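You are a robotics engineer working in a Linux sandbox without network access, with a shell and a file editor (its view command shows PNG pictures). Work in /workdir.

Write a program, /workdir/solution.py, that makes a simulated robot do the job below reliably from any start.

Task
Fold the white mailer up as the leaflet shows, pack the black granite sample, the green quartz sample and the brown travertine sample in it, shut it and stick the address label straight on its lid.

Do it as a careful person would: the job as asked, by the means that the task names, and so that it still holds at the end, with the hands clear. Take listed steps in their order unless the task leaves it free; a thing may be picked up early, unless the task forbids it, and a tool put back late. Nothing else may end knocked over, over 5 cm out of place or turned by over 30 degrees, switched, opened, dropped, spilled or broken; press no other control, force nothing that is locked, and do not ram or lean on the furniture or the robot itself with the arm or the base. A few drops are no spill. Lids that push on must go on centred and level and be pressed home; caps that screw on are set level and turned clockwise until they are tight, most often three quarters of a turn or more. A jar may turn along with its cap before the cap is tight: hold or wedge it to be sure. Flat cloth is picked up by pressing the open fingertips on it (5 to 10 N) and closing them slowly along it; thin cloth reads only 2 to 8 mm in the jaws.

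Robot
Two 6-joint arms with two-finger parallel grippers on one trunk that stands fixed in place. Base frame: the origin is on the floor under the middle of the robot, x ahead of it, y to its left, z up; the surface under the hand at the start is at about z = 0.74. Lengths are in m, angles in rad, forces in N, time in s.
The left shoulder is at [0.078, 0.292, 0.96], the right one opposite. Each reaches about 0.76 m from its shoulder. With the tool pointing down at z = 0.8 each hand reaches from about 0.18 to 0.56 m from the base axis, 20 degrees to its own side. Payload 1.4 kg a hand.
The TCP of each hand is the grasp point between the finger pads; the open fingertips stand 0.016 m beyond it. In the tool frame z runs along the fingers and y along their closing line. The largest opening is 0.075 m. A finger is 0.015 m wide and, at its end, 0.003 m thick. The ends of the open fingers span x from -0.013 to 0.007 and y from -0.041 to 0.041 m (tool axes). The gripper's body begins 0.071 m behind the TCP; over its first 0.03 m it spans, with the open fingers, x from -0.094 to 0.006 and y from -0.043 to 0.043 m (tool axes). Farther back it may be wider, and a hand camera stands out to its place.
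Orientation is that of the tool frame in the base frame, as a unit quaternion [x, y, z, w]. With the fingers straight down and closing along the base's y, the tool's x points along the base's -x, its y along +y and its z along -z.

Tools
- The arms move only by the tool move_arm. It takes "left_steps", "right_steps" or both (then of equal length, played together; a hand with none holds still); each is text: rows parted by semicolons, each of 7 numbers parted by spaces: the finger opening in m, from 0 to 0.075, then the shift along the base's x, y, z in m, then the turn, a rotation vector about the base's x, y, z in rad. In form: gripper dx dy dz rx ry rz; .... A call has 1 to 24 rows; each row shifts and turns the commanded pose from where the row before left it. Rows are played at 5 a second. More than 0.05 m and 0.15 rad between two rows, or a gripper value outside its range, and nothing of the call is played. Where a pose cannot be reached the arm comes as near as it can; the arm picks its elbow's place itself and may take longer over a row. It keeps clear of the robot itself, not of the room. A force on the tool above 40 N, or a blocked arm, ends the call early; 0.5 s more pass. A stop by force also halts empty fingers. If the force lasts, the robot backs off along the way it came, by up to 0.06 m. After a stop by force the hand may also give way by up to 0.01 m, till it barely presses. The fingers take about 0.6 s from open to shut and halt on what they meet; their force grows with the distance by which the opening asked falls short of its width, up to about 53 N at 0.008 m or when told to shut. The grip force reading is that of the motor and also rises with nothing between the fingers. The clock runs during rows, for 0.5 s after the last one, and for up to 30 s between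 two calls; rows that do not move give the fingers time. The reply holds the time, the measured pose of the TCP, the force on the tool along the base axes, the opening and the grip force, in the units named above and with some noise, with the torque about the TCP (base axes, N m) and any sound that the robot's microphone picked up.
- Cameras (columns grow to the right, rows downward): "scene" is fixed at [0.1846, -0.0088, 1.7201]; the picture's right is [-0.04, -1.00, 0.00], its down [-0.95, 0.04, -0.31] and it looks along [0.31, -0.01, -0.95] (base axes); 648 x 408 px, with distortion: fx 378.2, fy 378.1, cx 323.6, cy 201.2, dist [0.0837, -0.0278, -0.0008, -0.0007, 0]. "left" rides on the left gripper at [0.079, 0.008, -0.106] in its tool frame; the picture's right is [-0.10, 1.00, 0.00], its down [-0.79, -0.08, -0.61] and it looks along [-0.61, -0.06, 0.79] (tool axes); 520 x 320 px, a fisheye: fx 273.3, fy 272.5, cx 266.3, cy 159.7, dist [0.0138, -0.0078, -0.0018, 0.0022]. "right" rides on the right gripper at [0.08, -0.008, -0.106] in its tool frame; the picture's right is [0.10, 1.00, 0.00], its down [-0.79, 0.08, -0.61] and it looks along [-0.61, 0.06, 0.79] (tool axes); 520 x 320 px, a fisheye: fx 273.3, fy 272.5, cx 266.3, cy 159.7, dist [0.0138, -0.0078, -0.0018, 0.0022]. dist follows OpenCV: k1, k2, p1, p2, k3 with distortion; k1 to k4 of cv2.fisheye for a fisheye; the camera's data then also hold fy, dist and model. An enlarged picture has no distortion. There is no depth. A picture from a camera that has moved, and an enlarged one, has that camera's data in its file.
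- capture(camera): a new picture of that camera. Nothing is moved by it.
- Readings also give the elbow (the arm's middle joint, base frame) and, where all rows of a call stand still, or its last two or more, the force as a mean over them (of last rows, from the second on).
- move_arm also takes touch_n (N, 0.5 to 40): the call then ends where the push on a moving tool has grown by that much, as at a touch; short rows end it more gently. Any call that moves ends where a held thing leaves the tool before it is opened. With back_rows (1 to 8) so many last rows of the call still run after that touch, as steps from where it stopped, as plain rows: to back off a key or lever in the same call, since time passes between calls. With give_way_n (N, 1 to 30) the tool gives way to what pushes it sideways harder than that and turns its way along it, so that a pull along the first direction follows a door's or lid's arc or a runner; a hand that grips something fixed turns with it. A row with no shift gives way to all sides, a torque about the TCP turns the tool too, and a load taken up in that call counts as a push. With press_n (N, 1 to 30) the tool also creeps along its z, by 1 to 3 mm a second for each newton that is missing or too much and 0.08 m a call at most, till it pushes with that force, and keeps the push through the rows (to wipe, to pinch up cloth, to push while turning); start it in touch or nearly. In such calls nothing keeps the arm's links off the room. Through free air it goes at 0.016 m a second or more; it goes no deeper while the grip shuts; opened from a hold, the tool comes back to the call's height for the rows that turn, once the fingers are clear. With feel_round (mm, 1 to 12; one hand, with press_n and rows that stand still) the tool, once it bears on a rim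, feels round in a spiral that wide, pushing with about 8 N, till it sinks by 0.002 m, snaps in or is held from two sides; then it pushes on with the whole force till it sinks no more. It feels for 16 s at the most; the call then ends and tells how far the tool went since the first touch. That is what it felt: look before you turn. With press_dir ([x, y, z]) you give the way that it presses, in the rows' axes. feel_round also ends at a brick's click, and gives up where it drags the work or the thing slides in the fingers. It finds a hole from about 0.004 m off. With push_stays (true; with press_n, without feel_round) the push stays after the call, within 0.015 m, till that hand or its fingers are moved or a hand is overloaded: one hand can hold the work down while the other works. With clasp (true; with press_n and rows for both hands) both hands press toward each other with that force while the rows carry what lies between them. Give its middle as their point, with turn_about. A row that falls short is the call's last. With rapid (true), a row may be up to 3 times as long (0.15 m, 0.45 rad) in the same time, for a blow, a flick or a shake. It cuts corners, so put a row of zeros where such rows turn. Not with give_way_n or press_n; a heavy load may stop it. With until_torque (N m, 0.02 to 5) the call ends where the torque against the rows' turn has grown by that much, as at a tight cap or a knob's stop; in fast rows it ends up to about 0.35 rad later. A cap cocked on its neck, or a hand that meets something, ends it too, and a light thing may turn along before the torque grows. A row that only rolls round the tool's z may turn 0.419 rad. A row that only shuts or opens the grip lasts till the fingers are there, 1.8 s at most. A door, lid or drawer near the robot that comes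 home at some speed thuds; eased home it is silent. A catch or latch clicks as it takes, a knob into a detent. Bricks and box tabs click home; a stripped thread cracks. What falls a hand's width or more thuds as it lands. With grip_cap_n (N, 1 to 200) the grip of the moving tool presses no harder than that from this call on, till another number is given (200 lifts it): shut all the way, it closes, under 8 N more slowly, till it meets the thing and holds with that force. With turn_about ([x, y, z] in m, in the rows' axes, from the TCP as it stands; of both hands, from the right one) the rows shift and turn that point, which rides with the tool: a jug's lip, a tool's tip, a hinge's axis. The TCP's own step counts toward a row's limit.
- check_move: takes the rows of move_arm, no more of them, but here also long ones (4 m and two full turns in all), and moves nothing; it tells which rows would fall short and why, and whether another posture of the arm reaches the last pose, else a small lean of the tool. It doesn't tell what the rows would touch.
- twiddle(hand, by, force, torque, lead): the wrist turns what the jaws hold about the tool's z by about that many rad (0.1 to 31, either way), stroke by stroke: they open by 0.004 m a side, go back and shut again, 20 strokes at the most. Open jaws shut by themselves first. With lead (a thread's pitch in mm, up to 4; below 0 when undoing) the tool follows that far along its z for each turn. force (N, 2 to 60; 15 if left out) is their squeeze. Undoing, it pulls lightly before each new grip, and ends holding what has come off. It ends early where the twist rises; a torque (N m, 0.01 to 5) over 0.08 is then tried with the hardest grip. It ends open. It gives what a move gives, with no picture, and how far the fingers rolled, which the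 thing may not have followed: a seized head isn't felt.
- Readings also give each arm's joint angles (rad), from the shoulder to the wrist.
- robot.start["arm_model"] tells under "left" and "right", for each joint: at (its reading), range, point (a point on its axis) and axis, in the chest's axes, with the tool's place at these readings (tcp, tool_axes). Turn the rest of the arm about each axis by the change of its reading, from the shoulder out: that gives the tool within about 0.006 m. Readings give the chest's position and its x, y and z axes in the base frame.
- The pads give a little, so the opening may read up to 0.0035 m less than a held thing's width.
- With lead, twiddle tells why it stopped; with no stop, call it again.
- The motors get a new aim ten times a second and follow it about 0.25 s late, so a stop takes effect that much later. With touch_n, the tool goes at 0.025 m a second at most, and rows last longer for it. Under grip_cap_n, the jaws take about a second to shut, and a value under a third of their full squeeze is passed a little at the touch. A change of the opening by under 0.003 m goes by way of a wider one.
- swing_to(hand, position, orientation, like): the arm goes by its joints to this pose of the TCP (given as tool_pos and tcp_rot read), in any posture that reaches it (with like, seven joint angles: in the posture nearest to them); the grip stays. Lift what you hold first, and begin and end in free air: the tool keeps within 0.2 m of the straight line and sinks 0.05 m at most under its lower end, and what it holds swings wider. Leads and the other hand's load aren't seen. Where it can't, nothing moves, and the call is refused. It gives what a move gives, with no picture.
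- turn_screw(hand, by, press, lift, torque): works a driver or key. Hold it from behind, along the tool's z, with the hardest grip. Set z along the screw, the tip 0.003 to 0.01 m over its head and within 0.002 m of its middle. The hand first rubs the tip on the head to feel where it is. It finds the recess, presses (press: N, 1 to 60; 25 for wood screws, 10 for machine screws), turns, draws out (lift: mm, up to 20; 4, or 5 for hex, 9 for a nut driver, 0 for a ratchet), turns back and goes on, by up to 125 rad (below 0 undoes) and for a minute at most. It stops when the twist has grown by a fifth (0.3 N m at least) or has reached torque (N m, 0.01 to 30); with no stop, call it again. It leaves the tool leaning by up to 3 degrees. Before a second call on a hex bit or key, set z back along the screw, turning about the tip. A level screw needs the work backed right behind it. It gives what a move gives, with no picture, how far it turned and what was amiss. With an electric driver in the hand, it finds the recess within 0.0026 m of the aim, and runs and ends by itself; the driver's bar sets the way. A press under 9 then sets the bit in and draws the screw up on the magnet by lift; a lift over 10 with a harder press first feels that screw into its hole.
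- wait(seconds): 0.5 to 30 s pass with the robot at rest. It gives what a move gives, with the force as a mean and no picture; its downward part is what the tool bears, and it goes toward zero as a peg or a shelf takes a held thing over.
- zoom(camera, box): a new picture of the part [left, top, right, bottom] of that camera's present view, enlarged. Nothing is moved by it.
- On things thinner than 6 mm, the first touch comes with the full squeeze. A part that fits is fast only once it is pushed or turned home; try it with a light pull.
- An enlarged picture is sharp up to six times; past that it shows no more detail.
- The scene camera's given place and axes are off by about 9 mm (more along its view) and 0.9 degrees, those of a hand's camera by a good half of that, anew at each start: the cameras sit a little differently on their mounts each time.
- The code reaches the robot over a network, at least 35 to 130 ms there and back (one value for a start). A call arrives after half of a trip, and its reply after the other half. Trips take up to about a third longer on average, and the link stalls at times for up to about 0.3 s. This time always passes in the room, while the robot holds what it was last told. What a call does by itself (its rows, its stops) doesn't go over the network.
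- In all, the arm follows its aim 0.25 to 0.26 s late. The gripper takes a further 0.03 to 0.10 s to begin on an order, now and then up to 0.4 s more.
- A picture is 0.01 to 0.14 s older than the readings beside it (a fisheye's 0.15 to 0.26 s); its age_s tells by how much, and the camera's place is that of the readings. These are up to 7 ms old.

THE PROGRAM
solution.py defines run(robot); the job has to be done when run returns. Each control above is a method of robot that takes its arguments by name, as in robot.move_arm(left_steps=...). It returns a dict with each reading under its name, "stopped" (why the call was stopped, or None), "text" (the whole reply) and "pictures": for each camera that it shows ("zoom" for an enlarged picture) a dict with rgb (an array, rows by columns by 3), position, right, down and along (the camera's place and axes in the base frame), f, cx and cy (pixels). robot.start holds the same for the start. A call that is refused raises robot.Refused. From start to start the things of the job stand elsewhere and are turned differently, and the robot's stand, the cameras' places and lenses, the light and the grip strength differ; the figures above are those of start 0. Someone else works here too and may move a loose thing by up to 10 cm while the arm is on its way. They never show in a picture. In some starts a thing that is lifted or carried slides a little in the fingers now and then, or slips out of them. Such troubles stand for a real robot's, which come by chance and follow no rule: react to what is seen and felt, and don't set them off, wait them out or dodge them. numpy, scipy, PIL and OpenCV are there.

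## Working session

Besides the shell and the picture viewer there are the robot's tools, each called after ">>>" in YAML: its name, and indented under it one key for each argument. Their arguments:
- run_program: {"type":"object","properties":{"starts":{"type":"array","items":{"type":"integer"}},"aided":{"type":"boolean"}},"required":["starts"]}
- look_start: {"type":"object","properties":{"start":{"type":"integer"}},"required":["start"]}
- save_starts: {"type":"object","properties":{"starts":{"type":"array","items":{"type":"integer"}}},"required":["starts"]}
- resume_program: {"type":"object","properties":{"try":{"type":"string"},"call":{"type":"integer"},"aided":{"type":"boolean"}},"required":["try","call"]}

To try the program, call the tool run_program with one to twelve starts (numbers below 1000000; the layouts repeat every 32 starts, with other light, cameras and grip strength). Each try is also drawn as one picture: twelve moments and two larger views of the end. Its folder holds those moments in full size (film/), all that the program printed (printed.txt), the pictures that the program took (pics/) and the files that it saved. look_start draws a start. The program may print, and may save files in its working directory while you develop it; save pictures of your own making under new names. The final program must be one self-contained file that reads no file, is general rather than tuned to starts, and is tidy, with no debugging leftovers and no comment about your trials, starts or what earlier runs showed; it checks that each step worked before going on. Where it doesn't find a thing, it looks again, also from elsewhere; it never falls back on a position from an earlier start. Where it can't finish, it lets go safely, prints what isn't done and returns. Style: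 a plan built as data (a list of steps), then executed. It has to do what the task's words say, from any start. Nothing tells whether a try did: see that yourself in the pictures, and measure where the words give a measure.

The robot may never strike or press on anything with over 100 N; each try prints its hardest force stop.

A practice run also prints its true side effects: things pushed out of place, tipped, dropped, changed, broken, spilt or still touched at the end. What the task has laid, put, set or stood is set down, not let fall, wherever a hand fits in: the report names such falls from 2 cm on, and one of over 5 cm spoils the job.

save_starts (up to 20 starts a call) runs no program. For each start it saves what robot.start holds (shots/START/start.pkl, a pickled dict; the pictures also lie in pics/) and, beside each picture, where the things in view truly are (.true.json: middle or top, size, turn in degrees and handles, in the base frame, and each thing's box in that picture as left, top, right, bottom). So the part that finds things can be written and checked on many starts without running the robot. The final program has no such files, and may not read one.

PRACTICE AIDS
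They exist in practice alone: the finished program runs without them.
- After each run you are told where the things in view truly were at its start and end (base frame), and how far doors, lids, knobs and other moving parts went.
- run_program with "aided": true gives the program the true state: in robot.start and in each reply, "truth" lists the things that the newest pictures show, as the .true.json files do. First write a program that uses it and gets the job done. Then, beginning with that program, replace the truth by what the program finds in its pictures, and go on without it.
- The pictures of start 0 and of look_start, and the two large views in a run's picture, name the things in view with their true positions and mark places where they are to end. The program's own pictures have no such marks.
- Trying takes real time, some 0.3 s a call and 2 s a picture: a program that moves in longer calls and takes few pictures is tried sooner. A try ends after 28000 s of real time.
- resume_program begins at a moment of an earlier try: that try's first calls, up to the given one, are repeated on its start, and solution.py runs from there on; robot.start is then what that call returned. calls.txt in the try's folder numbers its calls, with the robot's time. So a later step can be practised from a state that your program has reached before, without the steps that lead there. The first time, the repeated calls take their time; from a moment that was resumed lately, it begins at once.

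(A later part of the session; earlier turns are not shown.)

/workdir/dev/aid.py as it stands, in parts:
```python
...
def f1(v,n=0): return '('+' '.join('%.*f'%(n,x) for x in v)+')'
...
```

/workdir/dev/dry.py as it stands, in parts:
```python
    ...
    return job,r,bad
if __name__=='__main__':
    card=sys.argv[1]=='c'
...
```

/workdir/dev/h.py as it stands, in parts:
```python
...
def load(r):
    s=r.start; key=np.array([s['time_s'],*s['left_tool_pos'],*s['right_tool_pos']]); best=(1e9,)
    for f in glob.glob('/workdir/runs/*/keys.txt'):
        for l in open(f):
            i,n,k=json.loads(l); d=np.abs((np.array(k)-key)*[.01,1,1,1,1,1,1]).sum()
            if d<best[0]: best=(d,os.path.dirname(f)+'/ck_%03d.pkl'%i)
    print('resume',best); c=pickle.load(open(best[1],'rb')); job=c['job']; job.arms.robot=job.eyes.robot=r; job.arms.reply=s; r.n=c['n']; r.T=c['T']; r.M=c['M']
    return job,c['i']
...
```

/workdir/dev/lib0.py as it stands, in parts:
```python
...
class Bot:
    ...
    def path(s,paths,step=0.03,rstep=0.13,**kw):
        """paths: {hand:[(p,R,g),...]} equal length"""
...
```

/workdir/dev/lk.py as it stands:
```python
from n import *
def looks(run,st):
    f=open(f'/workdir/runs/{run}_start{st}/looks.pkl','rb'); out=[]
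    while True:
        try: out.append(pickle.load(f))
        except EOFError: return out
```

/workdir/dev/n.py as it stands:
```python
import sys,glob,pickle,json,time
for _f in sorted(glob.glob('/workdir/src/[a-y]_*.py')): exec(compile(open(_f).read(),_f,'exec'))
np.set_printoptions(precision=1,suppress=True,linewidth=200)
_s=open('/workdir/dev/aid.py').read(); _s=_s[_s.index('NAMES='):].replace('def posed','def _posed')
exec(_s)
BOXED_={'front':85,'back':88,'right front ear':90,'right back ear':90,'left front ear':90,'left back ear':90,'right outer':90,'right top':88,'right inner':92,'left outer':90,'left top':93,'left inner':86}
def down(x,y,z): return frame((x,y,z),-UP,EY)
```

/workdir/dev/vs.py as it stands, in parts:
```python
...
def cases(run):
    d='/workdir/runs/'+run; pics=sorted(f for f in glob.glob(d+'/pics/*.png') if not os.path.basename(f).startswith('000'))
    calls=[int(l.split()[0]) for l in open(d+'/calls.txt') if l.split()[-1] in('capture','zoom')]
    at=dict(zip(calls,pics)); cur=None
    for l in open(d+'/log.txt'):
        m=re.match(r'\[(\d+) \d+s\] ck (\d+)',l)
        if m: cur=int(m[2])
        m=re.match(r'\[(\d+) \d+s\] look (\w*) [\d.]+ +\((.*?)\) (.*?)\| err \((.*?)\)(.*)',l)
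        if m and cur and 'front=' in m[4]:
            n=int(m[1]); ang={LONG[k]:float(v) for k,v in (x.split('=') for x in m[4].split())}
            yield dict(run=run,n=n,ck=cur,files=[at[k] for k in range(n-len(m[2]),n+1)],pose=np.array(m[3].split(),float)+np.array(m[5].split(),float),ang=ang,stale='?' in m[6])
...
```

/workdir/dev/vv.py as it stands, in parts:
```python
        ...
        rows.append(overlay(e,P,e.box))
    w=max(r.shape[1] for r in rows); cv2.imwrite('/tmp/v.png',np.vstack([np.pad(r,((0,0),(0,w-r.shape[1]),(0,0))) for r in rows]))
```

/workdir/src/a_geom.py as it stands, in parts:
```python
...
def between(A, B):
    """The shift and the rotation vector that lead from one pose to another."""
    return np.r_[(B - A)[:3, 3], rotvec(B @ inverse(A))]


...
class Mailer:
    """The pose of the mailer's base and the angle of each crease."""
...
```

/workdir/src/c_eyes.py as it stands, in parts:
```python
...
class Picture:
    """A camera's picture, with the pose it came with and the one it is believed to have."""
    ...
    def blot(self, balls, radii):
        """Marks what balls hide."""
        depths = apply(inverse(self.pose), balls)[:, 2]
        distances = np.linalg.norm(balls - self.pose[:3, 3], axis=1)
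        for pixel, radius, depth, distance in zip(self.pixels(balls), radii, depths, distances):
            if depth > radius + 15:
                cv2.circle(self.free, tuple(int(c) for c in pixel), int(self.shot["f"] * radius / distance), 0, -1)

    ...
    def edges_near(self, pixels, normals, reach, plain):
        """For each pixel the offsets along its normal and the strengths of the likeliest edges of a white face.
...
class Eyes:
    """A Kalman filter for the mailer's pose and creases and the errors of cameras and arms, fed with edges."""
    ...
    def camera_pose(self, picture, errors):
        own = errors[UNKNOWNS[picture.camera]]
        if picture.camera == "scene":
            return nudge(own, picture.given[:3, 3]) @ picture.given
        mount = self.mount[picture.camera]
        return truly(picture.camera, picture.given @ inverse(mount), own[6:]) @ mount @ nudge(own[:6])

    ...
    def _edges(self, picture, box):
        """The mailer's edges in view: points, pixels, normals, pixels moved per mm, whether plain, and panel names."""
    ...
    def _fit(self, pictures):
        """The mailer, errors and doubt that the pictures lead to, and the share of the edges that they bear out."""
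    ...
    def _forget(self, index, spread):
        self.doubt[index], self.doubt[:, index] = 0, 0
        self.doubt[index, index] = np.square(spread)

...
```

```bash
cd /workdir; cat dev/rp.py; head -5 runs/096_start69/calls.txt; cat dev/vs2.py; sed -n '/^NAMES=/,$p' dev/aid.py | head -70
```

```text
import sys; sys.path.insert(0,'/workdir/dev')
from n import *
import os
def shot(f):
    d=json.load(open(f[:-4]+'.json')); d['rgb']=cv2.imread(f)[...,::-1].copy(); return d
def ck(run,i): return pickle.load(open(f'/workdir/runs/{run}/ck_%03d.pkl'%i,'rb'))
def pic(job,f):
    cam=f[:-4].split('_')[-1]; cam='scene' if cam=='zoom' else cam
    p=Picture(shot(f),cam); p.pose=job.eyes.camera_pose(p,job.eyes.errors)
    if cam!='scene':
        T=p.pose@inverse(job.eyes.mount[cam]); p.blot(balls_at(cam,joints_for(cam,T)[0],70),RADII*.8)
    return p
1 3.0 s move_arm
2 6.6 s move_arm
3 6.7 s capture
4 7.2 s zoom
5 7.5 s capture
from vs import *
part=int(sys.argv[1])
for r in sorted(glob.glob('/workdir/runs/094_*'))[part::2]:
    prev={}
    for c in cases(os.path.basename(r)):
        new=[n for n,a in c['ang'].items() if ('ear' in n or n in ENDS or 'outer' in n) and a>20 and prev.get(n,0)<20]; prev=c['ang']
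        if not new: continue
        e,P=setup(c); e.box=e.box.bent({n:0 for n in new}); e.expect({n:{'front':77,'back':60}.get(n,45 if 'outer' in n else 80) for n in new},or_as_before=True); ch=dict(e.changed)
        like=Eyes._likeness; S=[]
        e._likeness=lambda *a:(S.append(like(e,*a)),S[-1])[1]
        ok=e.look(*[p.camera for p in P[:-1]]); ang=ch[sorted(new,key=CREASES.index)[0]][0]; S=np.array(S[:len(ang)]); tr=c['ang'][sorted(new,key=CREASES.index)[0]]
        print(r[-2:],c['n'],int(ok),'%.2f'%e.support,*['%s=%.0f%+.0f'%(sh(n),c['ang'][n],e.box.angles[n]-c['ang'][n]) for n in new],'true %.0f other %.0f'%(S[abs(ang-tr)<6].max(),S[abs(ang-tr)>12].max()),end=' | ')
    print()
NAMES={'front wall':'front','back wall':'back','lid':'lid'}
for s_ in SIDE: NAMES.update({s_+' outer wall':s_+' outer',s_+' wall top':s_+' top',s_+' inner wall':s_+' inner',s_+' front ear':s_+' front ear',s_+' back ear':s_+' back ear',s_+' lid wing':s_+' wing'})
MID={'base':(0,0),'front':(0,-91.3),'back':(0,91.3),'lid':(0,181),'flap':(0,266)}
for s_,k_ in SIDE.items(): MID.update({s_+' outer':(k_*121,0),s_+' top':(k_*161.8,0),s_+' inner':(k_*202,0),s_+' front ear':(k_*104,-90.2),s_+' back ear':(k_*104,90.2),s_+' wing':(k_*99.3,181)})
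def pname(n):
    n=n.replace('white mailer ','')
    return NAMES.get(n,'flap' if 'flap' in n else None)
import warnings; warnings.simplefilter('ignore')
class Truth:
    def __init__(s): s.M=None; s.things={}
    def __call__(s,reply):
        T={t['name']:t for t in reply.get('truth',[])}; s.things.update(T); s.seen=set()
        m=T.get('white mailer')
        if s.M is None: s.M=Mailer(lying(*(1000*np.array(m['centre'][:2])),m['yaw']))
        A=dict(s.M.angles); obs=[]
        for n,t in T.items():
            k=pname(n)
            if k and 'now' in t: A[k]=t['now']; obs.append((k,t)); s.seen.add(k)
        M0=Mailer(np.eye(4),A); P=[];Q=[]
        def known(k): return k=='base' or (k in s.seen and known(PANELS[k][0]))
        for k,t in obs:
            if known(k): P.append(M0.point(k,*MID[k])); Q.append(np.array(t['centre'])*1000+[0,0,0.3])
        if m and 'lid' not in s.seen and False: P.append(np.zeros(3)); Q.append(np.array(m['centre'])*1000)
        if len(P)>=3:
            P=np.array(P);Q=np.array(Q); r=Rotation.align_vectors(Q-Q.mean(0),P-P.mean(0))[0].as_matrix()
            X=np.eye(4); X[:3,:3]=r; X[:3,3]=Q.mean(0)-r@P.mean(0); s.err=np.abs(apply(X,P)-Q).max()
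        else: X=s.M.pose; s.err=-1
        if m and m['centre'][2]<0.7435:
            fl=[t for k,t in obs if PANELS[k][0]=='base' and 'axis' in t]; yaw=m['yaw']
            X0=lying(*(1000*np.array(m['centre'][:2])),yaw)
            if len(P)>=3:
                a_=P[:,:2]-P[:,:2].mean(0); b_=Q[:,:2]-Q[:,:2].mean(0); y2=np.degrees(np.arctan2((a_[:,0]*b_[:,1]-a_[:,1]*b_[:,0]).sum(),(a_*b_).sum()))
                if abs(wrap(y2-yaw))<1: X0=lying(*(1000*np.array(m['centre'][:2])),y2)
            X=X0
        s.M=Mailer(X,A); return s.M
def euler(T): return Rotation.from_matrix(T[:3,:3]).as_euler('ZXY',degrees=True)
def posed(x,y,z,yaw,pitch=0,roll=0): return shift(x,y,z)@turn(UP,yaw)@turn(EX,pitch)@turn(EY,roll)
def sh(n): return ''.join(w[0] for w in n.split()).upper() if ' ' in n else n
def f1(v,n=0): return '('+' '.join('%.*f'%(n,x) for x in v)+')'
class Dev:
    def __init__(s,robot):
        sys.stdout=open('log.txt','w',buffering=1); s.a=Arms(robot); s.T=Truth(); s.r=robot
        if 'truth' in robot.start: s.T(robot.start)
    def M(s): return s.T(s.a.reply)
    def box(s,tag=''):
        M=s.M(); snd=[l for l in s.a.reply['text'].split('\n') if 'sound' in l or 'click' in l or 'thud' in l]
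        print('  ',tag,'t=%.0f'%s.a.reply.get('time_s',0),f1(M.pose[:3,3]),f1(euler(M.pose)),'e%.0f'%s.T.err,' '.join('%s=%.0f%s'%(sh(k),v,'' if k in s.T.seen else '?') for k,v in sorted(M.angles.items()) if abs(v)>0.7),*snd)
    def hand(s,h,tag='',M=None):
        a=s.a; P=a.pose(h); D=P@inverse(a.aim[h])
        print(tag,h[0].upper(),f1(P[:3,3]),'d',f1(P[:3,3]-a.aim[h][:3,3]),f1(rotvec(D)),'F',f1(a.force(h)),'g%.1f'%a.opening(h))
    def inhand(s,h,name):
        X=inverse(s.M().panel(name))@s.a.pose(h)
        print('   ',h,'in',name,f1(X[:3,3]),'z',f1(X[:3,2],2),'y',f1(X[:3,1],2))

def guarded(f):
    def run(robot):
        D=Dev(robot)
        try: f(D)
        except Exception as e:
            print('TROUBLE',repr(e)); print(*[l[:300] for l in D.a.reply['text'].split('\n') if 'reach' in l or 'joint angles' in l],sep='\n'); D.hand(L); D.hand(R); D.box('end')
            import traceback; print(''.join(traceback.format_tb(e.__traceback__)[1:3])[-600:])
    return run
```

```bash
cd /workdir/dev; cat > lr.py <<'EOF'
"""replay of recorded looks: from lr import *"""
from n import *
import os,re as _re
from lk import looks
def shot(f):
    d=json.load(open(f[:-4]+'.json')); d['rgb']=cv2.imread(f)[...,::-1].copy(); return d
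_files={}
def files(run,st):
    if (run,st) not in _files:
        d=f'/workdir/runs/{run}_start{st}'; pics=sorted((f for f in glob.glob(d+'/pics/*.png') if not os.path.basename(f).startswith('000')),key=lambda f:int(os.path.basename(f).split('_')[0]))
        calls=[int(l.split()[0]) for l in open(d+'/calls.txt') if l.split()[-1] in('capture','zoom')]
        assert len(calls)==len(pics),(len(calls),len(pics)); _files[run,st]=dict(zip(calls,pics))
    return _files[run,st]
class FakeArms:
    def __init__(s,b): s.b=b
    def balls(s,h): return s.b[h]
    def correct(s,*a): pass
def eyes(run,st,c):
    e=Eyes.__new__(Eyes); e.arms=FakeArms(c['balls']); e.box=c['box']; e.errors=c['errors'].copy(); e.doubt=c['doubt'].astype(float); e.doubt=(e.doubt+e.doubt.T)/2+1e-6*np.eye(64); e.changed=dict(c['changed']); e.mount=c['mount']; e.pictures=[]
    F=[files(run,st)[k] for k in range(c['n0']+1,c['n']+1)]
    def take(camera='scene',around=None):
        want='zoom' if around is not None else camera; f=[x for x in F if x.endswith(want+'.png')]
        if not f: raise KeyError(want)
        p=Picture(shot(f[0]),camera); p.file=f[0]; p.pose=e.camera_pose(p,e.errors)
        for h in SIDE: p.blot(c['balls'][h],RADII*(0.8 if h==camera else 1.1))
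        return p
    e.take=take
    if not any(x.endswith('scene.png') for x in F): e.search=lambda y:None
    return e
def overlay(e,P,box,scale=2):
    ims=[]
    for p in P:
        im=cv2.resize(p.shot['rgb'][...,::-1],None,fx=scale,fy=scale,interpolation=cv2.INTER_CUBIC).copy()
        pts,px,nr,sl,plain,names=e._edges(p,box); w=1+1.3*np.linalg.norm(sl,axis=1)
        if len(px):
            off,st=p.edges_near(px,nr,3*w,plain); lk=(st*np.exp(-.5*(off/w[:,None])**2)).max(1)
            for q,n,pl,l in zip(px,nr,plain,lk):
                c=((0,200,0) if l>.3 else (0,0,255)) if pl else ((255,200,0) if l>.3 else (255,0,255)); a=tuple(int(x) for x in (q+.5)*scale)
                cv2.circle(im,a,1,c,-1); cv2.line(im,a,tuple(int(x) for x in (q+.5)*scale+4*n),c,1)
        ims.append(im)
    h=max(i.shape[0] for i in ims); return np.hstack([np.pad(i,((0,h-i.shape[0]),(0,0),(0,0))) for i in ims])
def stack(rows,out='/tmp/v.png'):
    w=max(r.shape[1] for r in rows); cv2.imwrite(out,np.vstack([np.pad(r,((0,0),(0,w-r.shape[1]),(0,0))) for r in rows]))
def truefit(e,c):
    """fit from the true state"""
    M=c['M']; e.box=Mailer(M.pose,M.angles); e._forget(np.arange(22),[5,5,.5,.3,.3,2]+[.3]*16); e.changed={}
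    P=[e.take(h) for h in c['hands']]+[e.take(around=1)]; return P,e._fit(P)
if __name__=='__main__':
    rows=[]
    for a in sys.argv[2:]:
        st,n=map(int,a.split(':')); c=[c for c in looks(sys.argv[1],st) if c['n']==n][0]; e=eyes(sys.argv[1],st,c)
        P,f=truefit(e,c); print(a,'%.2f'%f[-1],f1(between(c['M'].pose,f[0].pose),1)); rows.append(overlay(e,P,f[0]))
    stack(rows)
EOF
python3 lr.py 096 69:420 66:501
```

```text
69:420 0.42 (-3.7 0.9 0.0 0.0 0.1 0.1)
66:501 0.29 (-2.0 2.2 0.3 -0.1 0.3 0.1)
```

View /tmp/v.png

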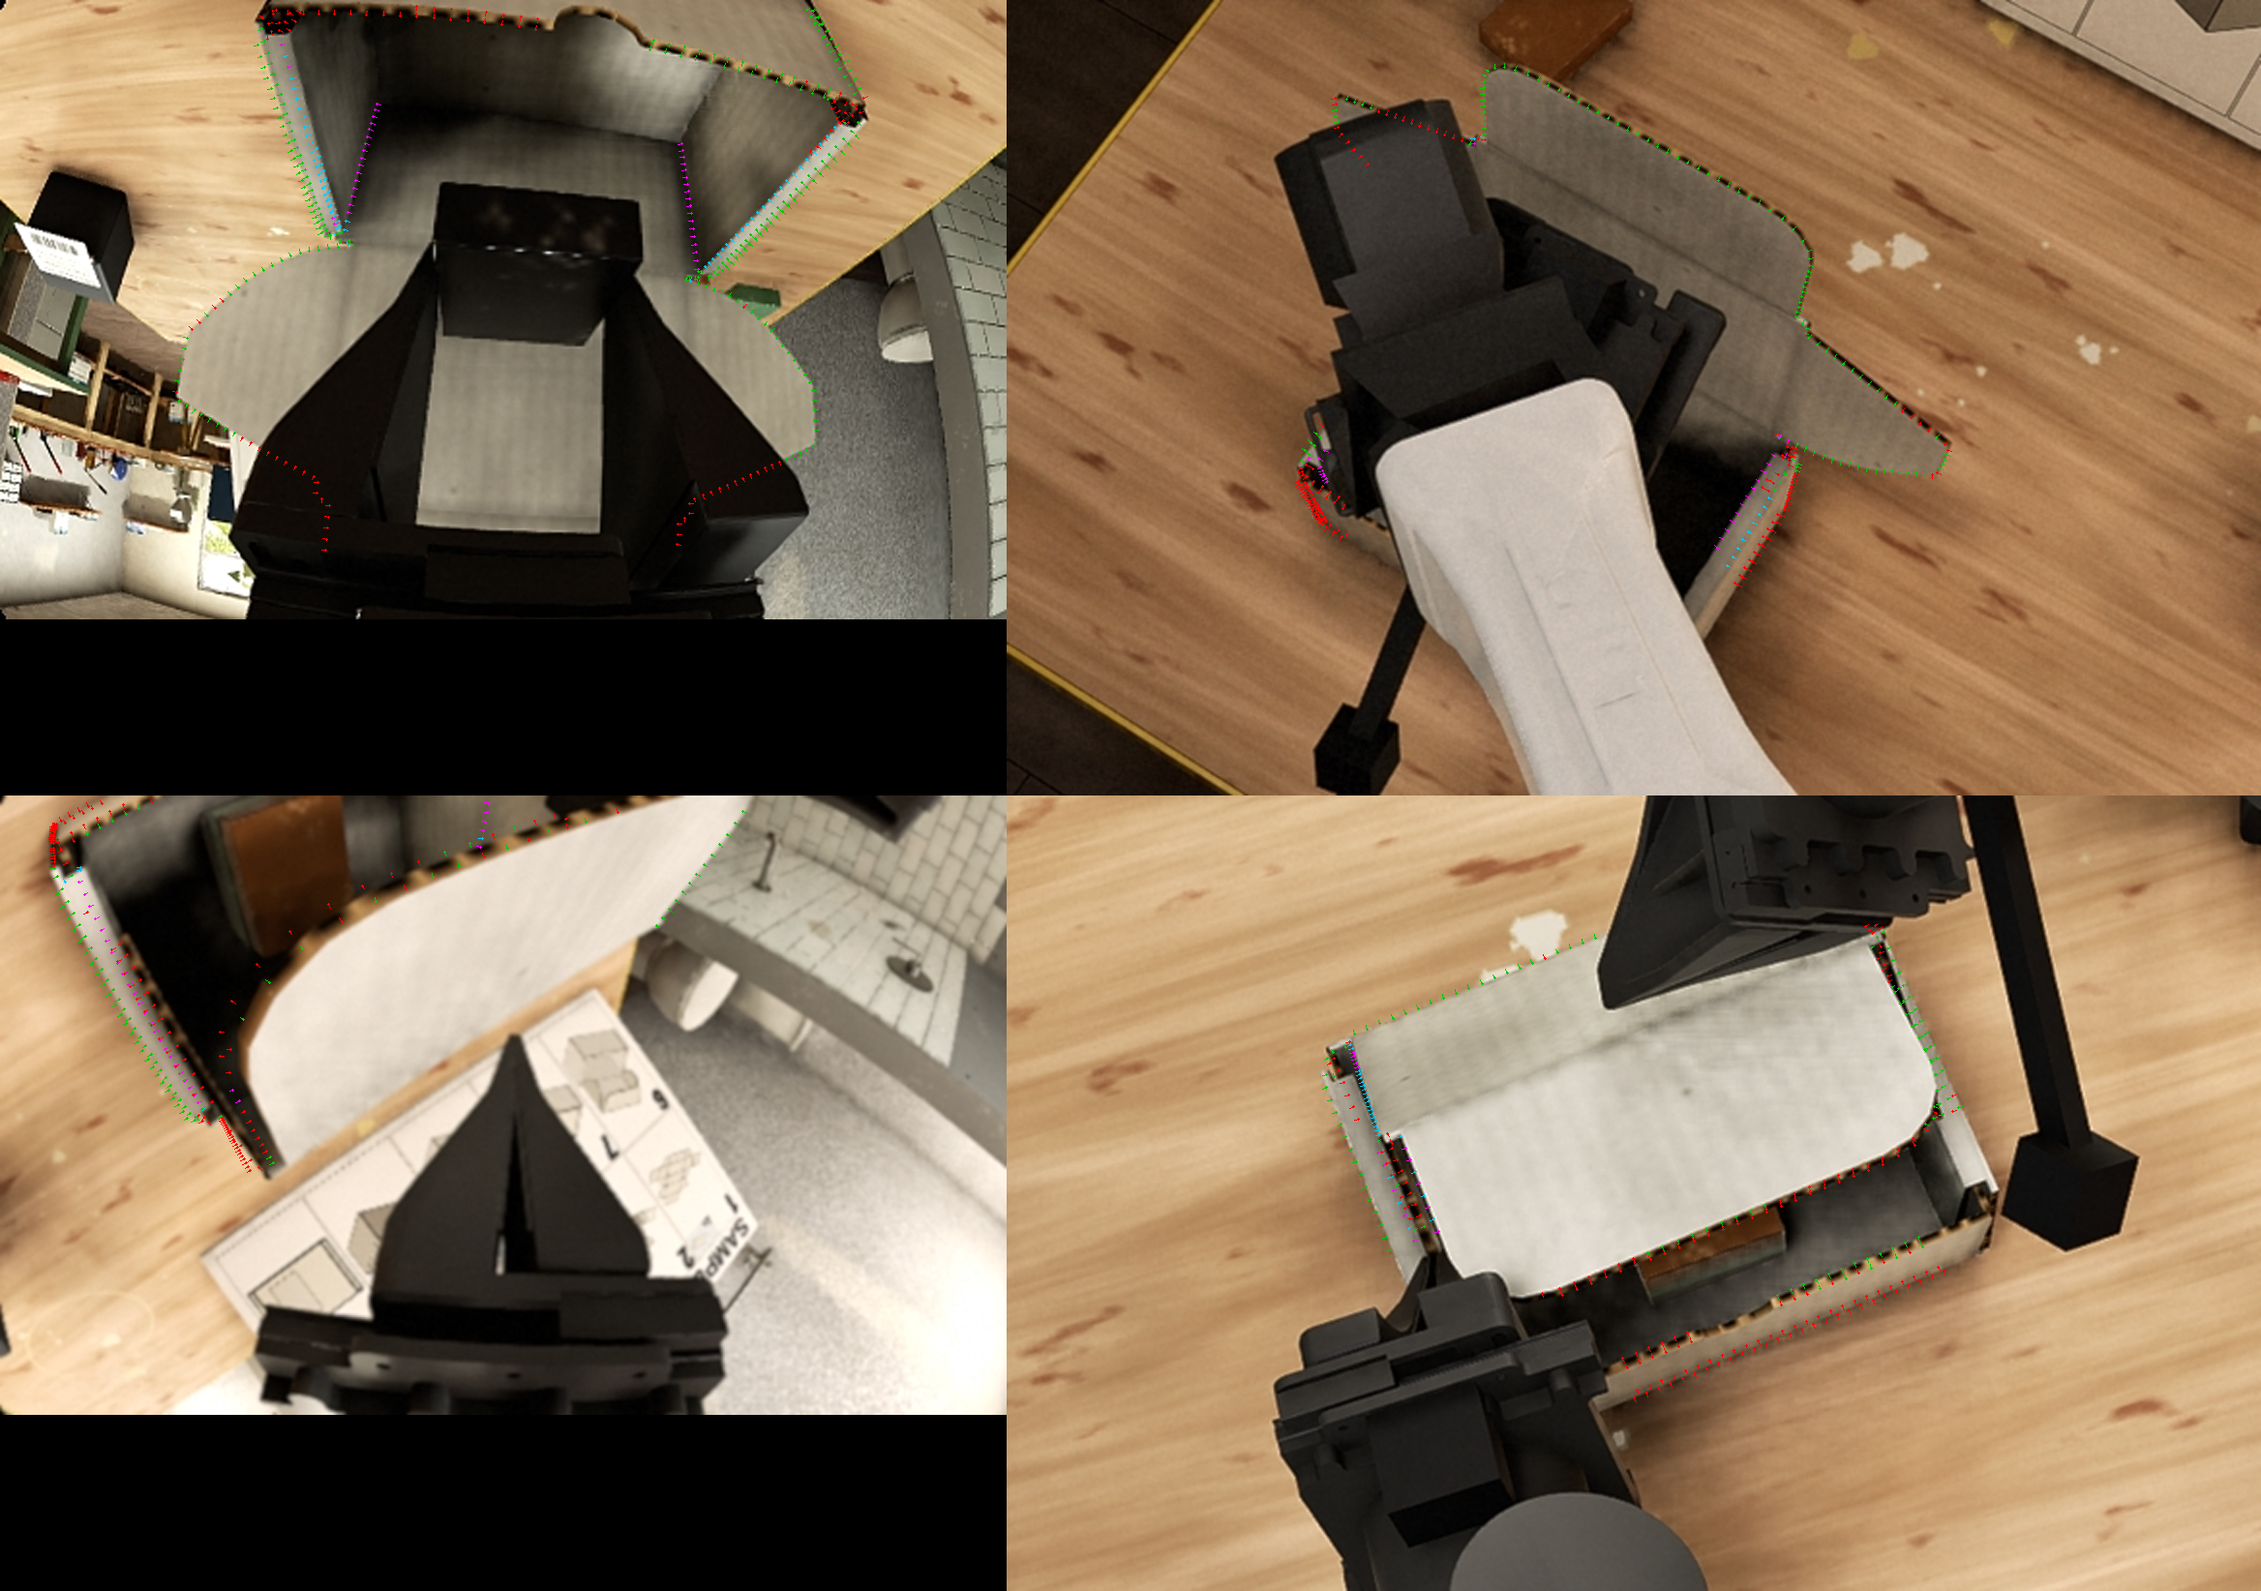

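```bash
cd /workdir; grep -n "== 10[0-3]\|TROUBLE" runs/096_start{64,74,68}/log.txt | cut -c1-150 | tail -32; python3 dev/bx.py 096 64 425 472
```

```text
runs/096_start64/log.txt:522:[366 622s] == 100 place_box cpu48 wall1477
runs/096_start64/log.txt:545:[385 644s] == 101 crease_flap cpu51 wall1518
runs/096_start64/log.txt:565:[402 674s] == 102 start_wings cpu55 wall1584
runs/096_start64/log.txt:589:[421 703s] == 103 tuck_lid cpu57 wall1654
runs/096_start64/log.txt:680:[472 769s] TROUBLE the mailer is not in sight tuck_lid:104 check_bend:70 look:54 require:11
runs/096_start64/log.txt:689:[476 784s] == 100 place_box cpu67 wall1848
runs/096_start64/log.txt:694:[482 788s] TROUBLE the mailer is not in sight place_box:30 move_box:14 approach:61 look:54 require:11
runs/096_start64/log.txt:701:[485 793s] == 100 place_box cpu68 wall1865
runs/096_start64/log.txt:706:[493 797s] TROUBLE the mailer is not in sight place_box:30 move_box:14 approach:61 look:54 require:11
runs/096_start74/log.txt:678:[458 794s] == 100 place_box cpu63 wall1745
runs/096_start74/log.txt:701:[477 809s] == 101 crease_flap cpu65 wall1778
runs/096_start74/log.txt:721:[492 838s] == 102 start_wings cpu68 wall1830
runs/096_start74/log.txt:745:[507 867s] == 103 tuck_lid cpu69 wall1889
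runs/096_start74/log.txt:833:[557 937s] TROUBLE the mailer is not in sight tuck_lid:104 check_bend:70 look:54 require:11
runs/096_start74/log.txt:842:[563 951s] == 100 place_box cpu79 wall2082
runs/096_start74/log.txt:847:[571 957s] TROUBLE the mailer is not in sight place_box:30 move_box:14 approach:61 look:54 require:11
runs/096_start74/log.txt:854:[576 961s] == 100 place_box cpu80 wall2102
runs/096_start74/log.txt:859:[584 966s] TROUBLE the mailer is not in sight place_box:30 move_box:14 approach:61 look:54 require:11
runs/096_start68/log.txt:161:[132 186s] TROUBLE stopped in row 3 (left hand): the force on the tool passed its limit at 40 N (the readings are from af
runs/096_start68/log.txt:731:[492 802s] == 100 place_box cpu72 wall1744
runs/096_start68/log.txt:754:[511 816s] == 101 crease_flap cpu74 wall1773
runs/096_start68/log.txt:774:[526 845s] == 102 start_wings cpu77 wall1822
runs/096_start68/log.txt:798:[541 873s] == 103 tuck_lid cpu78 wall1880
runs/096_start68/log.txt:892:[592 937s] TROUBLE the mailer is not in sight tuck_lid:104 check_bend:70 look:54 require:11
runs/096_start68/log.txt:901:[598 951s] == 100 place_box cpu88 wall2056
runs/096_start68/log.txt:903:[601 951s] TROUBLE the left hand cannot take a pose place_box:30 move_box:14 approach:60 travel:42 travel:261
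runs/096_start68/log.txt:908:[605 951s] == 100 place_box cpu90 wall2069
runs/096_start68/log.txt:910:[608 951s] TROUBLE the mailer is not in sight place_box:28 look:54 require:11
425 L(10 17 158) d(-1 1 0 0) F(-2 -3 0) g0 | front=84 back=86 lid=39 flap=32 LO=90 LT=84 LI=95 LBE=90 LFE=89 LW=88 RO=90 RT=89 RI=90 RBE=89 RFE=89 RW=89 P=438 -58 742 -96 0 0
429 look l 0.45  (438 -58 -96) err (-2 -4 -0) LT:+13? LBE:+9? RI:-5 0.8s
430 L(8 26 162) d(0 -1 0 0) F(-2 -4 -1) g0 |
431 L(8 14 150) d(0 0 -1 0) F(1 4 1) g0 |
432 R(82 -26 106) d(-3 1 2 1) F(-1 1 0) g19.9 |
433 R(86 -66 120) d(-1 0 0 0) F(2 0 1) g19.9 |
434 R(10 -84 194) d(1 0 -1 0) F(1 -4 -1) g0 |
438 look r 0.44  (437 -58 -96) err (-2 -6 -0) LT:+14 LI:-5 LBE:+9? RI:-5? 0.9s
439 R(6 -83 194) d(-1 0 0 0) F(3 -4 -2) g0 |
440 R(7 -91 154) d(0 -2 2 1) F(-1 0 2) g0 L(6 17 150) d(1 3 2 1) F(-1 -1 1) g0 | flap=42
441 R(8 -91 150) d(1 -2 -1 1) F(1 -3 -1) g0 L(7 16 150) d(2 2 2 1) F(1 0 1) g0 | flap=44
442 R(8 -93 136) d(1 -5 1 1) F(0 -2 2) g0 L(6 17 150) d(1 2 2 1) F(2 3 1) g0 | flap=56
443 R(8 -93 134) d(2 -5 -1 1) F(-1 -2 2) g0 L(6 15 150) d(2 1 2 0) F(2 4 3) g0 | flap=59
444 R(9 -91 122) d(1 -10 0 2) F(-2 0 1) g0 L(6 15 150) d(1 2 1 0) F(2 3 2) g0 | flap=69
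445 R(8 -90 122) d(2 -7 -1 1) F(-2 -3 0) g0 L(7 15 150) d(1 3 1 1) F(2 3 2) g0 | lid=37 P=440 -58 742 -95 0 0
446 R(8 -90 122) d(2 -7 -1 1) F(0 -4 0) g0 L(6 14 150) d(1 3 1 1) F(0 6 4) g0 |
447 R(7 -81 108) d(2 -12 -4 2) F(-4 -3 0) g0 L(6 14 150) d(1 4 1 0) F(1 3 5) g0 | flap=82
448 R(6 -78 108) d(2 -10 -4 1) F(-2 -5 -1) g0 L(7 15 150) d(1 4 2 1) F(2 8 4) g0 |
449 R(7 -66 94) d(2 -11 -10 1) F(-3 -3 -3) g0 L(7 16 150) d(1 6 3 1) F(0 6 6) g0 | lid=35 flap=93
450 R(8 -65 96) d(2 -10 -8 1) F(-2 -7 -5) g0 L(7 16 150) d(2 6 3 1) F(0 9 8) g0 |
451 R(7 -50 84) d(2 -8 -14 2) F(1 -8 -4) g0 L(7 16 150) d(2 7 3 1) F(-1 6 8) g0 | flap=104
452 R(6 -50 86) d(2 -8 -13 1) F(-1 -8 -7) g0 L(7 15 150) d(2 6 3 1) F(-2 10 9) g0 |
453 R(5 -41 74) d(1 4 -12 2) F(-1 -5 -4) g0 L(6 9 146) d(2 2 1 1) F(0 6 6) g0 | lid=38 flap=107
454 R(4 -45 78) d(1 -1 -9 0) F(-3 -6 -9) g0 L(7 8 146) d(1 0 0 0) F(0 10 7) g0 | flap=104 P=439 -59 742 -93 0 0
455 L(7 8 146) d(2 3 5 1) F(0 9 11) g0 |
456 L(7 6 144) d(2 2 4 1) F(-1 9 10) g0 | lid=40
457 L(7 5 142) d(3 2 6 1) F(-2 8 12) g0 | flap=102
458 L(8 5 138) d(4 5 8 1) F(-2 7 13) g0 | lid=42
459 L(8 4 134) d(5 6 10 1) F(-2 9 16) g0 |
460 L(9 5 132) d(6 8 13 2) F(-3 9 16) g0 |
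461 L(11 5 128) d(8 11 14 3) F(-3 10 17) g0 | lid=44 flap=100
462 R(5 -76 100) d(0 -2 -11 1) F(-2 -9 -4) g0 | lid=46 flap=65
463 L(-9 -51 68) d(-15 -26 -23 9) F(0 5 4) g0 | back=91 lid=93 flap=-84 P=446 -53 742 -87 0 0
464 L(5 -48 68) d(0 0 0 0) F(-1 1 1) g0 | flap=-81
465 L(10 -49 62) d(4 -1 -6 3) F(-5 -1 13) g0 | lid=95
467 L(-1 -51 100) d(-10 -2 -23 5) F(-1 0 -1) g0 | lid=89 flap=-74
472 look lr 0.34 FAILED (446 -53 -87) err (-11 -11 -10) back:-5? lid:+5 flap:+161 LT:+14 LI:-5 LBE:+9? RI:-5? 6.1s
472 TROUBLE the mailer is not in sight tuck_lid:104 check_bend:70 look:54 require:11
472 L(-1 -51 100) d(-10 -2 -23 5) F(-1 0 -1) g0 R(5 -70 112) d(1 12 2 3) F(0 -1 1) g0 | lid=87
```

```bash
cd /workdir; python3 dev/bx.py 096 64 402 424; echo; python3 dev/bx.py 096 74 507 557; echo; python3 dev/bx.py 096 68 541 592
```

```text
402 == 102 start_wings cpu55 wall1584
403 R(157 68 206) d(-1 -1 2 0) F(-1 -4 -2) g30.1 | front=84 back=86 flap=36 LO=90 LT=84 LI=95 LBE=90 LFE=89 RO=90 RT=89 RI=90 RBE=89 RFE=89 P=425 -66 742 -90 0 0
407 look r 0.48  (425 -66 -90) err (-2 -5 -0) LT:+15? LI:-8? LBE:+7? 0.8s
408 R(158 69 204) d(1 1 0 0) F(0 -2 1) g30.1 |
409 L(-159 67 192) d(1 1 0 0) F(-2 -4 -1) g30.4 |
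413 look l 0.54  (425 -66 -90) err (-2 -5 0) LT:+9 LBE:+8 0.8s
414 L(-160 66 192) d(0 0 -2 0) F(0 -4 -1) g30.4 |
415 L(-111 61 152) d(1 -1 2 1) F(0 0 1) g30.4 R(123 64 150) d(2 1 0 0) F(1 -1 0) g30.1 |
416 L(-111 62 150) d(1 -1 0 0) F(0 1 0) g1.8 R(123 63 150) d(2 0 0 0) F(1 -4 0) g1.8 |
418 L(-67 18 152) d(-6 5 3 2) F(-5 3 2) g1.9 R(71 16 158) d(-6 6 8 2) F(7 -6 8) g3.4 | flap=32 LW=94 RW=88 P=432 -64 747 -88 -0 -3
419 L(-58 -26 110) d(-8 4 4 3) F(-5 11 1) g1.9 R(79 -26 108) d(-9 1 3 3) F(5 -8 5) g3.3 | LW=97 P=430 -52 742 -91 0 0
421 == 103 tuck_lid cpu57 wall1654
422 L(-51 -42 108) d(1 0 2 1) F(0 1 1) g19.9 | LW=88 P=437 -57 742 -96 0 0
423 L(-42 -87 110) d(2 -1 0 1) F(1 1 -2) g19.9 | lid=39

507 == 103 tuck_lid cpu69 wall1889
508 R(57 -32 106) d(1 2 2 1) F(0 1 1) g19.8 | front=84 back=86 lid=2 flap=30 LO=90 LT=87 LI=92 LBE=90 LFE=89 LW=89 RO=90 RT=83 RI=97 RBE=90 RFE=89 RW=88 P=429 65 742 -84 0 0
509 R(49 -78 106) d(0 1 -1 1) F(-1 1 -3) g19.8 | lid=40
511 R(-7 23 160) d(0 0 1 0) F(0 -5 0) g0 |
515 look r 0.45  (430 66 -84) err (6 2 -0) LT:+18 LI:-10 LBE:+7 RT:+33? RI:-34? RFE:+5? 0.9s
516 R(-3 33 160) d(-1 0 0 0) F(0 -5 0) g0 |
517 R(-2 21 148) d(-1 1 -1 0) F(-2 4 -1) g0 |
518 L(-79 -19 106) d(1 2 1 1) F(0 0 1) g19.9 |
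519 L(-82 -57 118) d(0 4 0 0) F(1 2 -2) g19.9 |
520 L(-6 -80 194) d(-2 -3 0 0) F(1 0 0) g0 |
524 look l 0.50  (430 66 -84) err (6 1 -0) LT:+18 LI:-11? LBE:+7? RT:+33 RI:-35 RFE:+5? 0.8s
525 L(-2 -75 194) d(0 1 -1 0) F(-2 -2 -1) g0 | lid=38
526 L(-3 -85 152) d(0 -2 1 1) F(0 -1 2) g0 R(-1 23 150) d(-1 3 2 1) F(-1 0 0) g0 | flap=42
527 L(-4 -84 150) d(-1 -2 -1 1) F(-1 -2 0) g0 R(-2 22 150) d(-2 2 1 1) F(1 -4 0) g0 | flap=44
528 L(-3 -86 136) d(-2 -5 2 1) F(0 -2 1) g0 R(0 22 150) d(0 2 2 0) F(-3 7 2) g0 | flap=56
529 L(-4 -85 132) d(-1 -4 -2 1) F(-3 -6 1) g0 R(-1 21 150) d(-1 1 1 0) F(-2 3 2) g0 | flap=59
530 L(-3 -83 122) d(-2 -10 1 1) F(0 -5 2) g0 R(-1 22 150) d(0 2 1 0) F(0 1 1) g0 | flap=67
531 L(-3 -83 122) d(-2 -9 -1 1) F(-3 -10 0) g0 R(-2 21 150) d(-1 2 1 0) F(-1 4 2) g0 | flap=69 P=431 65 742 -85 0 0
532 L(-3 -74 106) d(-3 -11 -4 2) F(0 -6 0) g0 R(-2 21 150) d(-1 4 2 1) F(-1 4 3) g0 | flap=82 P=433 66 742 -86 0 0
533 L(-3 -71 106) d(-3 -9 -4 1) F(1 -4 -1) g0 R(-2 21 150) d(-1 4 2 1) F(-1 7 5) g0 | lid=36
534 L(-2 -58 94) d(-2 -10 -9 1) F(1 -5 -2) g0 R(-1 22 150) d(-1 6 3 1) F(1 8 6) g0 | flap=94
535 L(-2 -58 96) d(-2 -9 -7 1) F(0 -7 -2) g0 R(-1 22 150) d(-1 6 2 1) F(0 6 6) g0 |
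536 L(-3 -42 84) d(-2 -7 -14 1) F(2 -4 -4) g0 R(-1 22 150) d(-1 7 3 1) F(1 5 7) g0 | flap=105
537 L(-2 -41 86) d(-3 -7 -13 1) F(0 -8 -7) g0 R(-2 22 150) d(-2 6 3 1) F(2 6 7) g0 |
538 L(0 -31 76) d(-2 6 -11 3) F(-1 -6 -6) g0 R(-1 18 146) d(-2 3 1 0) F(0 6 7) g0 | lid=38 flap=110
539 L(0 -37 78) d(-1 0 -9 1) F(2 -4 -8) g0 R(-1 17 146) d(-2 2 1 0) F(-1 9 7) g0 | flap=105
540 R(-1 15 146) d(-2 4 5 1) F(3 10 10) g0 | lid=40
541 R(-1 13 142) d(-2 2 2 0) F(1 7 10) g0 | flap=103
542 R(-2 12 140) d(-3 3 5 1) F(2 9 14) g0 | lid=43 P=431 67 742 -87 0 0
543 R(-2 11 138) d(-4 4 7 1) F(2 8 14) g0 |
544 R(-3 11 134) d(-5 6 9 1) F(3 9 15) g0 |
545 R(-5 12 130) d(-7 9 12 3) F(2 11 16) g0 | flap=101
546 R(-5 12 128) d(-7 11 14 3) F(3 10 16) g0 | lid=45
547 L(-1 -69 98) d(1 -3 -12 1) F(-1 -10 -6) g0 | lid=47 flap=66
548 R(7 -42 70) d(13 -25 -20 8) F(1 4 4) g0 | back=91 lid=92 flap=-81 P=439 60 742 -92 0 0
549 R(-7 -39 70) d(0 0 0 0) F(0 0 2) g0 | lid=94
550 R(-12 -39 64) d(-5 0 -6 3) F(4 0 12) g0 |
552 R(-2 -42 98) d(10 -3 -25 5) F(0 1 0) g0 | lid=90 flap=-76
557 look lr 0.30 FAILED (439 60 -92) err (-3 7 8) back:-4? flap:+164 LT:+19 LI:-11? LBE:+7? RT:+33 RI:-35 RFE:+5 4.7s
557 TROUBLE the mailer is not in sight tuck_lid:104 check_bend:70 look:54 require:11
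557 L(-1 -62 112) d(3 12 1 3) F(-1 -1 1) g0 R(-2 -42 98) d(10 -3 -25 5) F(0 1 0) g0 |

541 == 103 tuck_lid cpu78 wall1880
542 R(56 -40 106) d(1 0 0 0) F(0 1 1) g19.9 | front=86 back=86 lid=4 flap=30 LO=90 LT=90 LI=90 LBE=90 LFE=89 LW=91 RO=90 RT=89 RI=90 RBE=89 RFE=89 RW=88 P=437 63 742 -86 0 0
543 R(49 -84 108) d(-1 0 -2 0) F(-1 2 -2) g19.9 | lid=40
544 R(-8 16 160) d(2 -1 0 0) F(3 -5 0) g0 |
548 look r 0.53  (438 63 -86) err (-10 4 0) front:-3 back:-2? LI:+8 RT:+14? RI:-20? RFE:+8? 0.8s
549 R(-7 24 160) d(-1 1 1 0) F(2 -6 0) g0 |
550 R(-6 11 150) d(-1 1 1 0) F(-1 3 0) g0 |
551 L(-83 -28 108) d(2 1 2 1) F(-1 0 0) g19.9 | LW=88 P=438 61 742 -86 0 0
552 L(-87 -68 120) d(-1 1 -1 0) F(0 2 -2) g19.9 |
553 L(-10 -88 200) d(1 -2 1 0) F(-1 -3 -1) g0 | back=84
557 look l 0.56  (438 61 -86) err (-10 3 1) LI:+7? RT:+16 RI:-19 RFE:+8? 0.8s
558 L(-3 -85 196) d(1 0 -1 0) F(-2 -2 -1) g0 |
559 L(-4 -90 158) d(-1 -2 1 1) F(0 -1 0) g0 R(-5 16 152) d(-2 2 3 0) F(0 -2 1) g0 | lid=38 flap=41
560 L(-3 -91 156) d(0 -3 -1 1) F(-2 -5 0) g0 R(-5 16 150) d(-2 2 0 1) F(0 0 0) g0 |
561 L(-4 -90 158) d(-1 -2 0 1) F(-1 -2 1) g0 R(-3 15 152) d(0 2 2 0) F(0 -2 1) g0 |
562 L(-5 -92 142) d(-1 -5 1 1) F(0 -2 3) g0 R(-4 15 152) d(0 1 2 0) F(-1 4 2) g0 | flap=56
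563 L(-5 -92 138) d(-1 -4 -1 1) F(-2 -6 0) g0 R(-4 16 150) d(0 2 0 0) F(1 -3 0) g0 | flap=58
564 L(-5 -91 128) d(-2 -10 1 2) F(-1 -6 2) g0 R(-4 16 150) d(0 2 0 1) F(2 -1 1) g0 | flap=68
565 L(-6 -87 126) d(-2 -6 -2 1) F(1 -2 2) g0 R(-4 17 150) d(0 4 1 1) F(1 1 2) g0 | lid=36 flap=72
566 L(-6 -87 126) d(-2 -6 -2 0) F(1 -2 1) g0 R(-4 17 150) d(-1 3 1 1) F(-2 6 3) g0 |
567 L(-5 -78 112) d(-2 -11 -3 1) F(1 -4 0) g0 R(-4 18 150) d(-1 4 2 1) F(1 3 3) g0 | lid=34 flap=84
568 L(-6 -75 112) d(-3 -8 -3 1) F(-2 -8 -2) g0 R(-5 19 152) d(-1 5 2 1) F(2 6 6) g0 | flap=86
569 L(-5 -62 100) d(-2 -8 -9 1) F(2 -4 -2) g0 R(-5 20 152) d(-2 7 3 1) F(0 6 6) g0 | lid=32 flap=97 LW=86 RW=86
570 L(-5 -62 102) d(-2 -8 -7 1) F(1 -9 -5) g0 R(-6 19 152) d(-2 7 3 1) F(0 11 5) g0 |
571 L(-6 -46 88) d(-2 -5 -14 1) F(0 -6 -4) g0 R(-6 19 150) d(-1 8 3 1) F(1 5 6) g0 | flap=108
572 L(-6 -47 90) d(-3 -7 -12 1) F(2 -4 -6) g0 R(-6 19 150) d(-3 6 3 1) F(2 11 7) g0 |
573 L(-5 -37 76) d(-2 9 -10 3) F(-1 -6 -3) g0 R(-5 12 146) d(-2 -1 0 1) F(1 6 5) g0 | lid=37 flap=113 LW=88 RW=88 P=435 61 742 -87 0 0
574 L(-3 -41 80) d(-2 4 -8 1) F(-2 -5 -6) g0 R(-5 12 148) d(-1 -2 1 0) F(-2 8 7) g0 | flap=110
575 R(-5 12 146) d(-1 2 4 1) F(0 5 7) g0 |
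576 R(-6 12 146) d(-2 2 3 1) F(2 8 9) g0 |
577 R(-6 11 142) d(-3 4 5 1) F(0 10 10) g0 |
578 R(-7 12 138) d(-4 7 7 1) F(2 9 12) g0 | lid=39 flap=108
579 R(-8 12 136) d(-5 9 9 1) F(1 11 12) g0 |
580 R(-9 12 132) d(-6 11 10 3) F(2 10 14) g0 |
581 R(-10 11 128) d(-7 13 12 3) F(2 11 13) g0 |
582 L(-3 -71 106) d(2 3 -6 1) F(1 -6 -4) g0 | back=86 lid=41 flap=72
583 R(-12 2 110) d(-9 16 16 5) F(4 12 23) g0 | lid=50 flap=63
584 R(-20 11 98) d(-17 25 29 8) F(6 12 27) g0 |
585 R(-20 13 106) d(-17 26 37 8) F(-3 15 15) g0 |
587 R(4 65 112) d(72 19 -53 20) F(-2 4 -3) g0 | back=88 lid=-17 flap=136 LW=52 RW=56 P=364 97 742 -158 0 0
592 look lr 0.16 FAILED (364 97 -158) err (64 -33 73) back:-4 lid:+109 flap:-48 LI:+7? LW:+37 RT:+16 RI:-19 RFE:+8? RW:+32 5.4s
592 TROUBLE the mailer is not in sight tuck_lid:104 check_bend:70 look:54 require:11
592 L(1 27 112) d(-16 -2 0 5) F(2 -5 -4) g0 R(4 65 112) d(72 19 -53 20) F(-2 4 -3) g0 |
```

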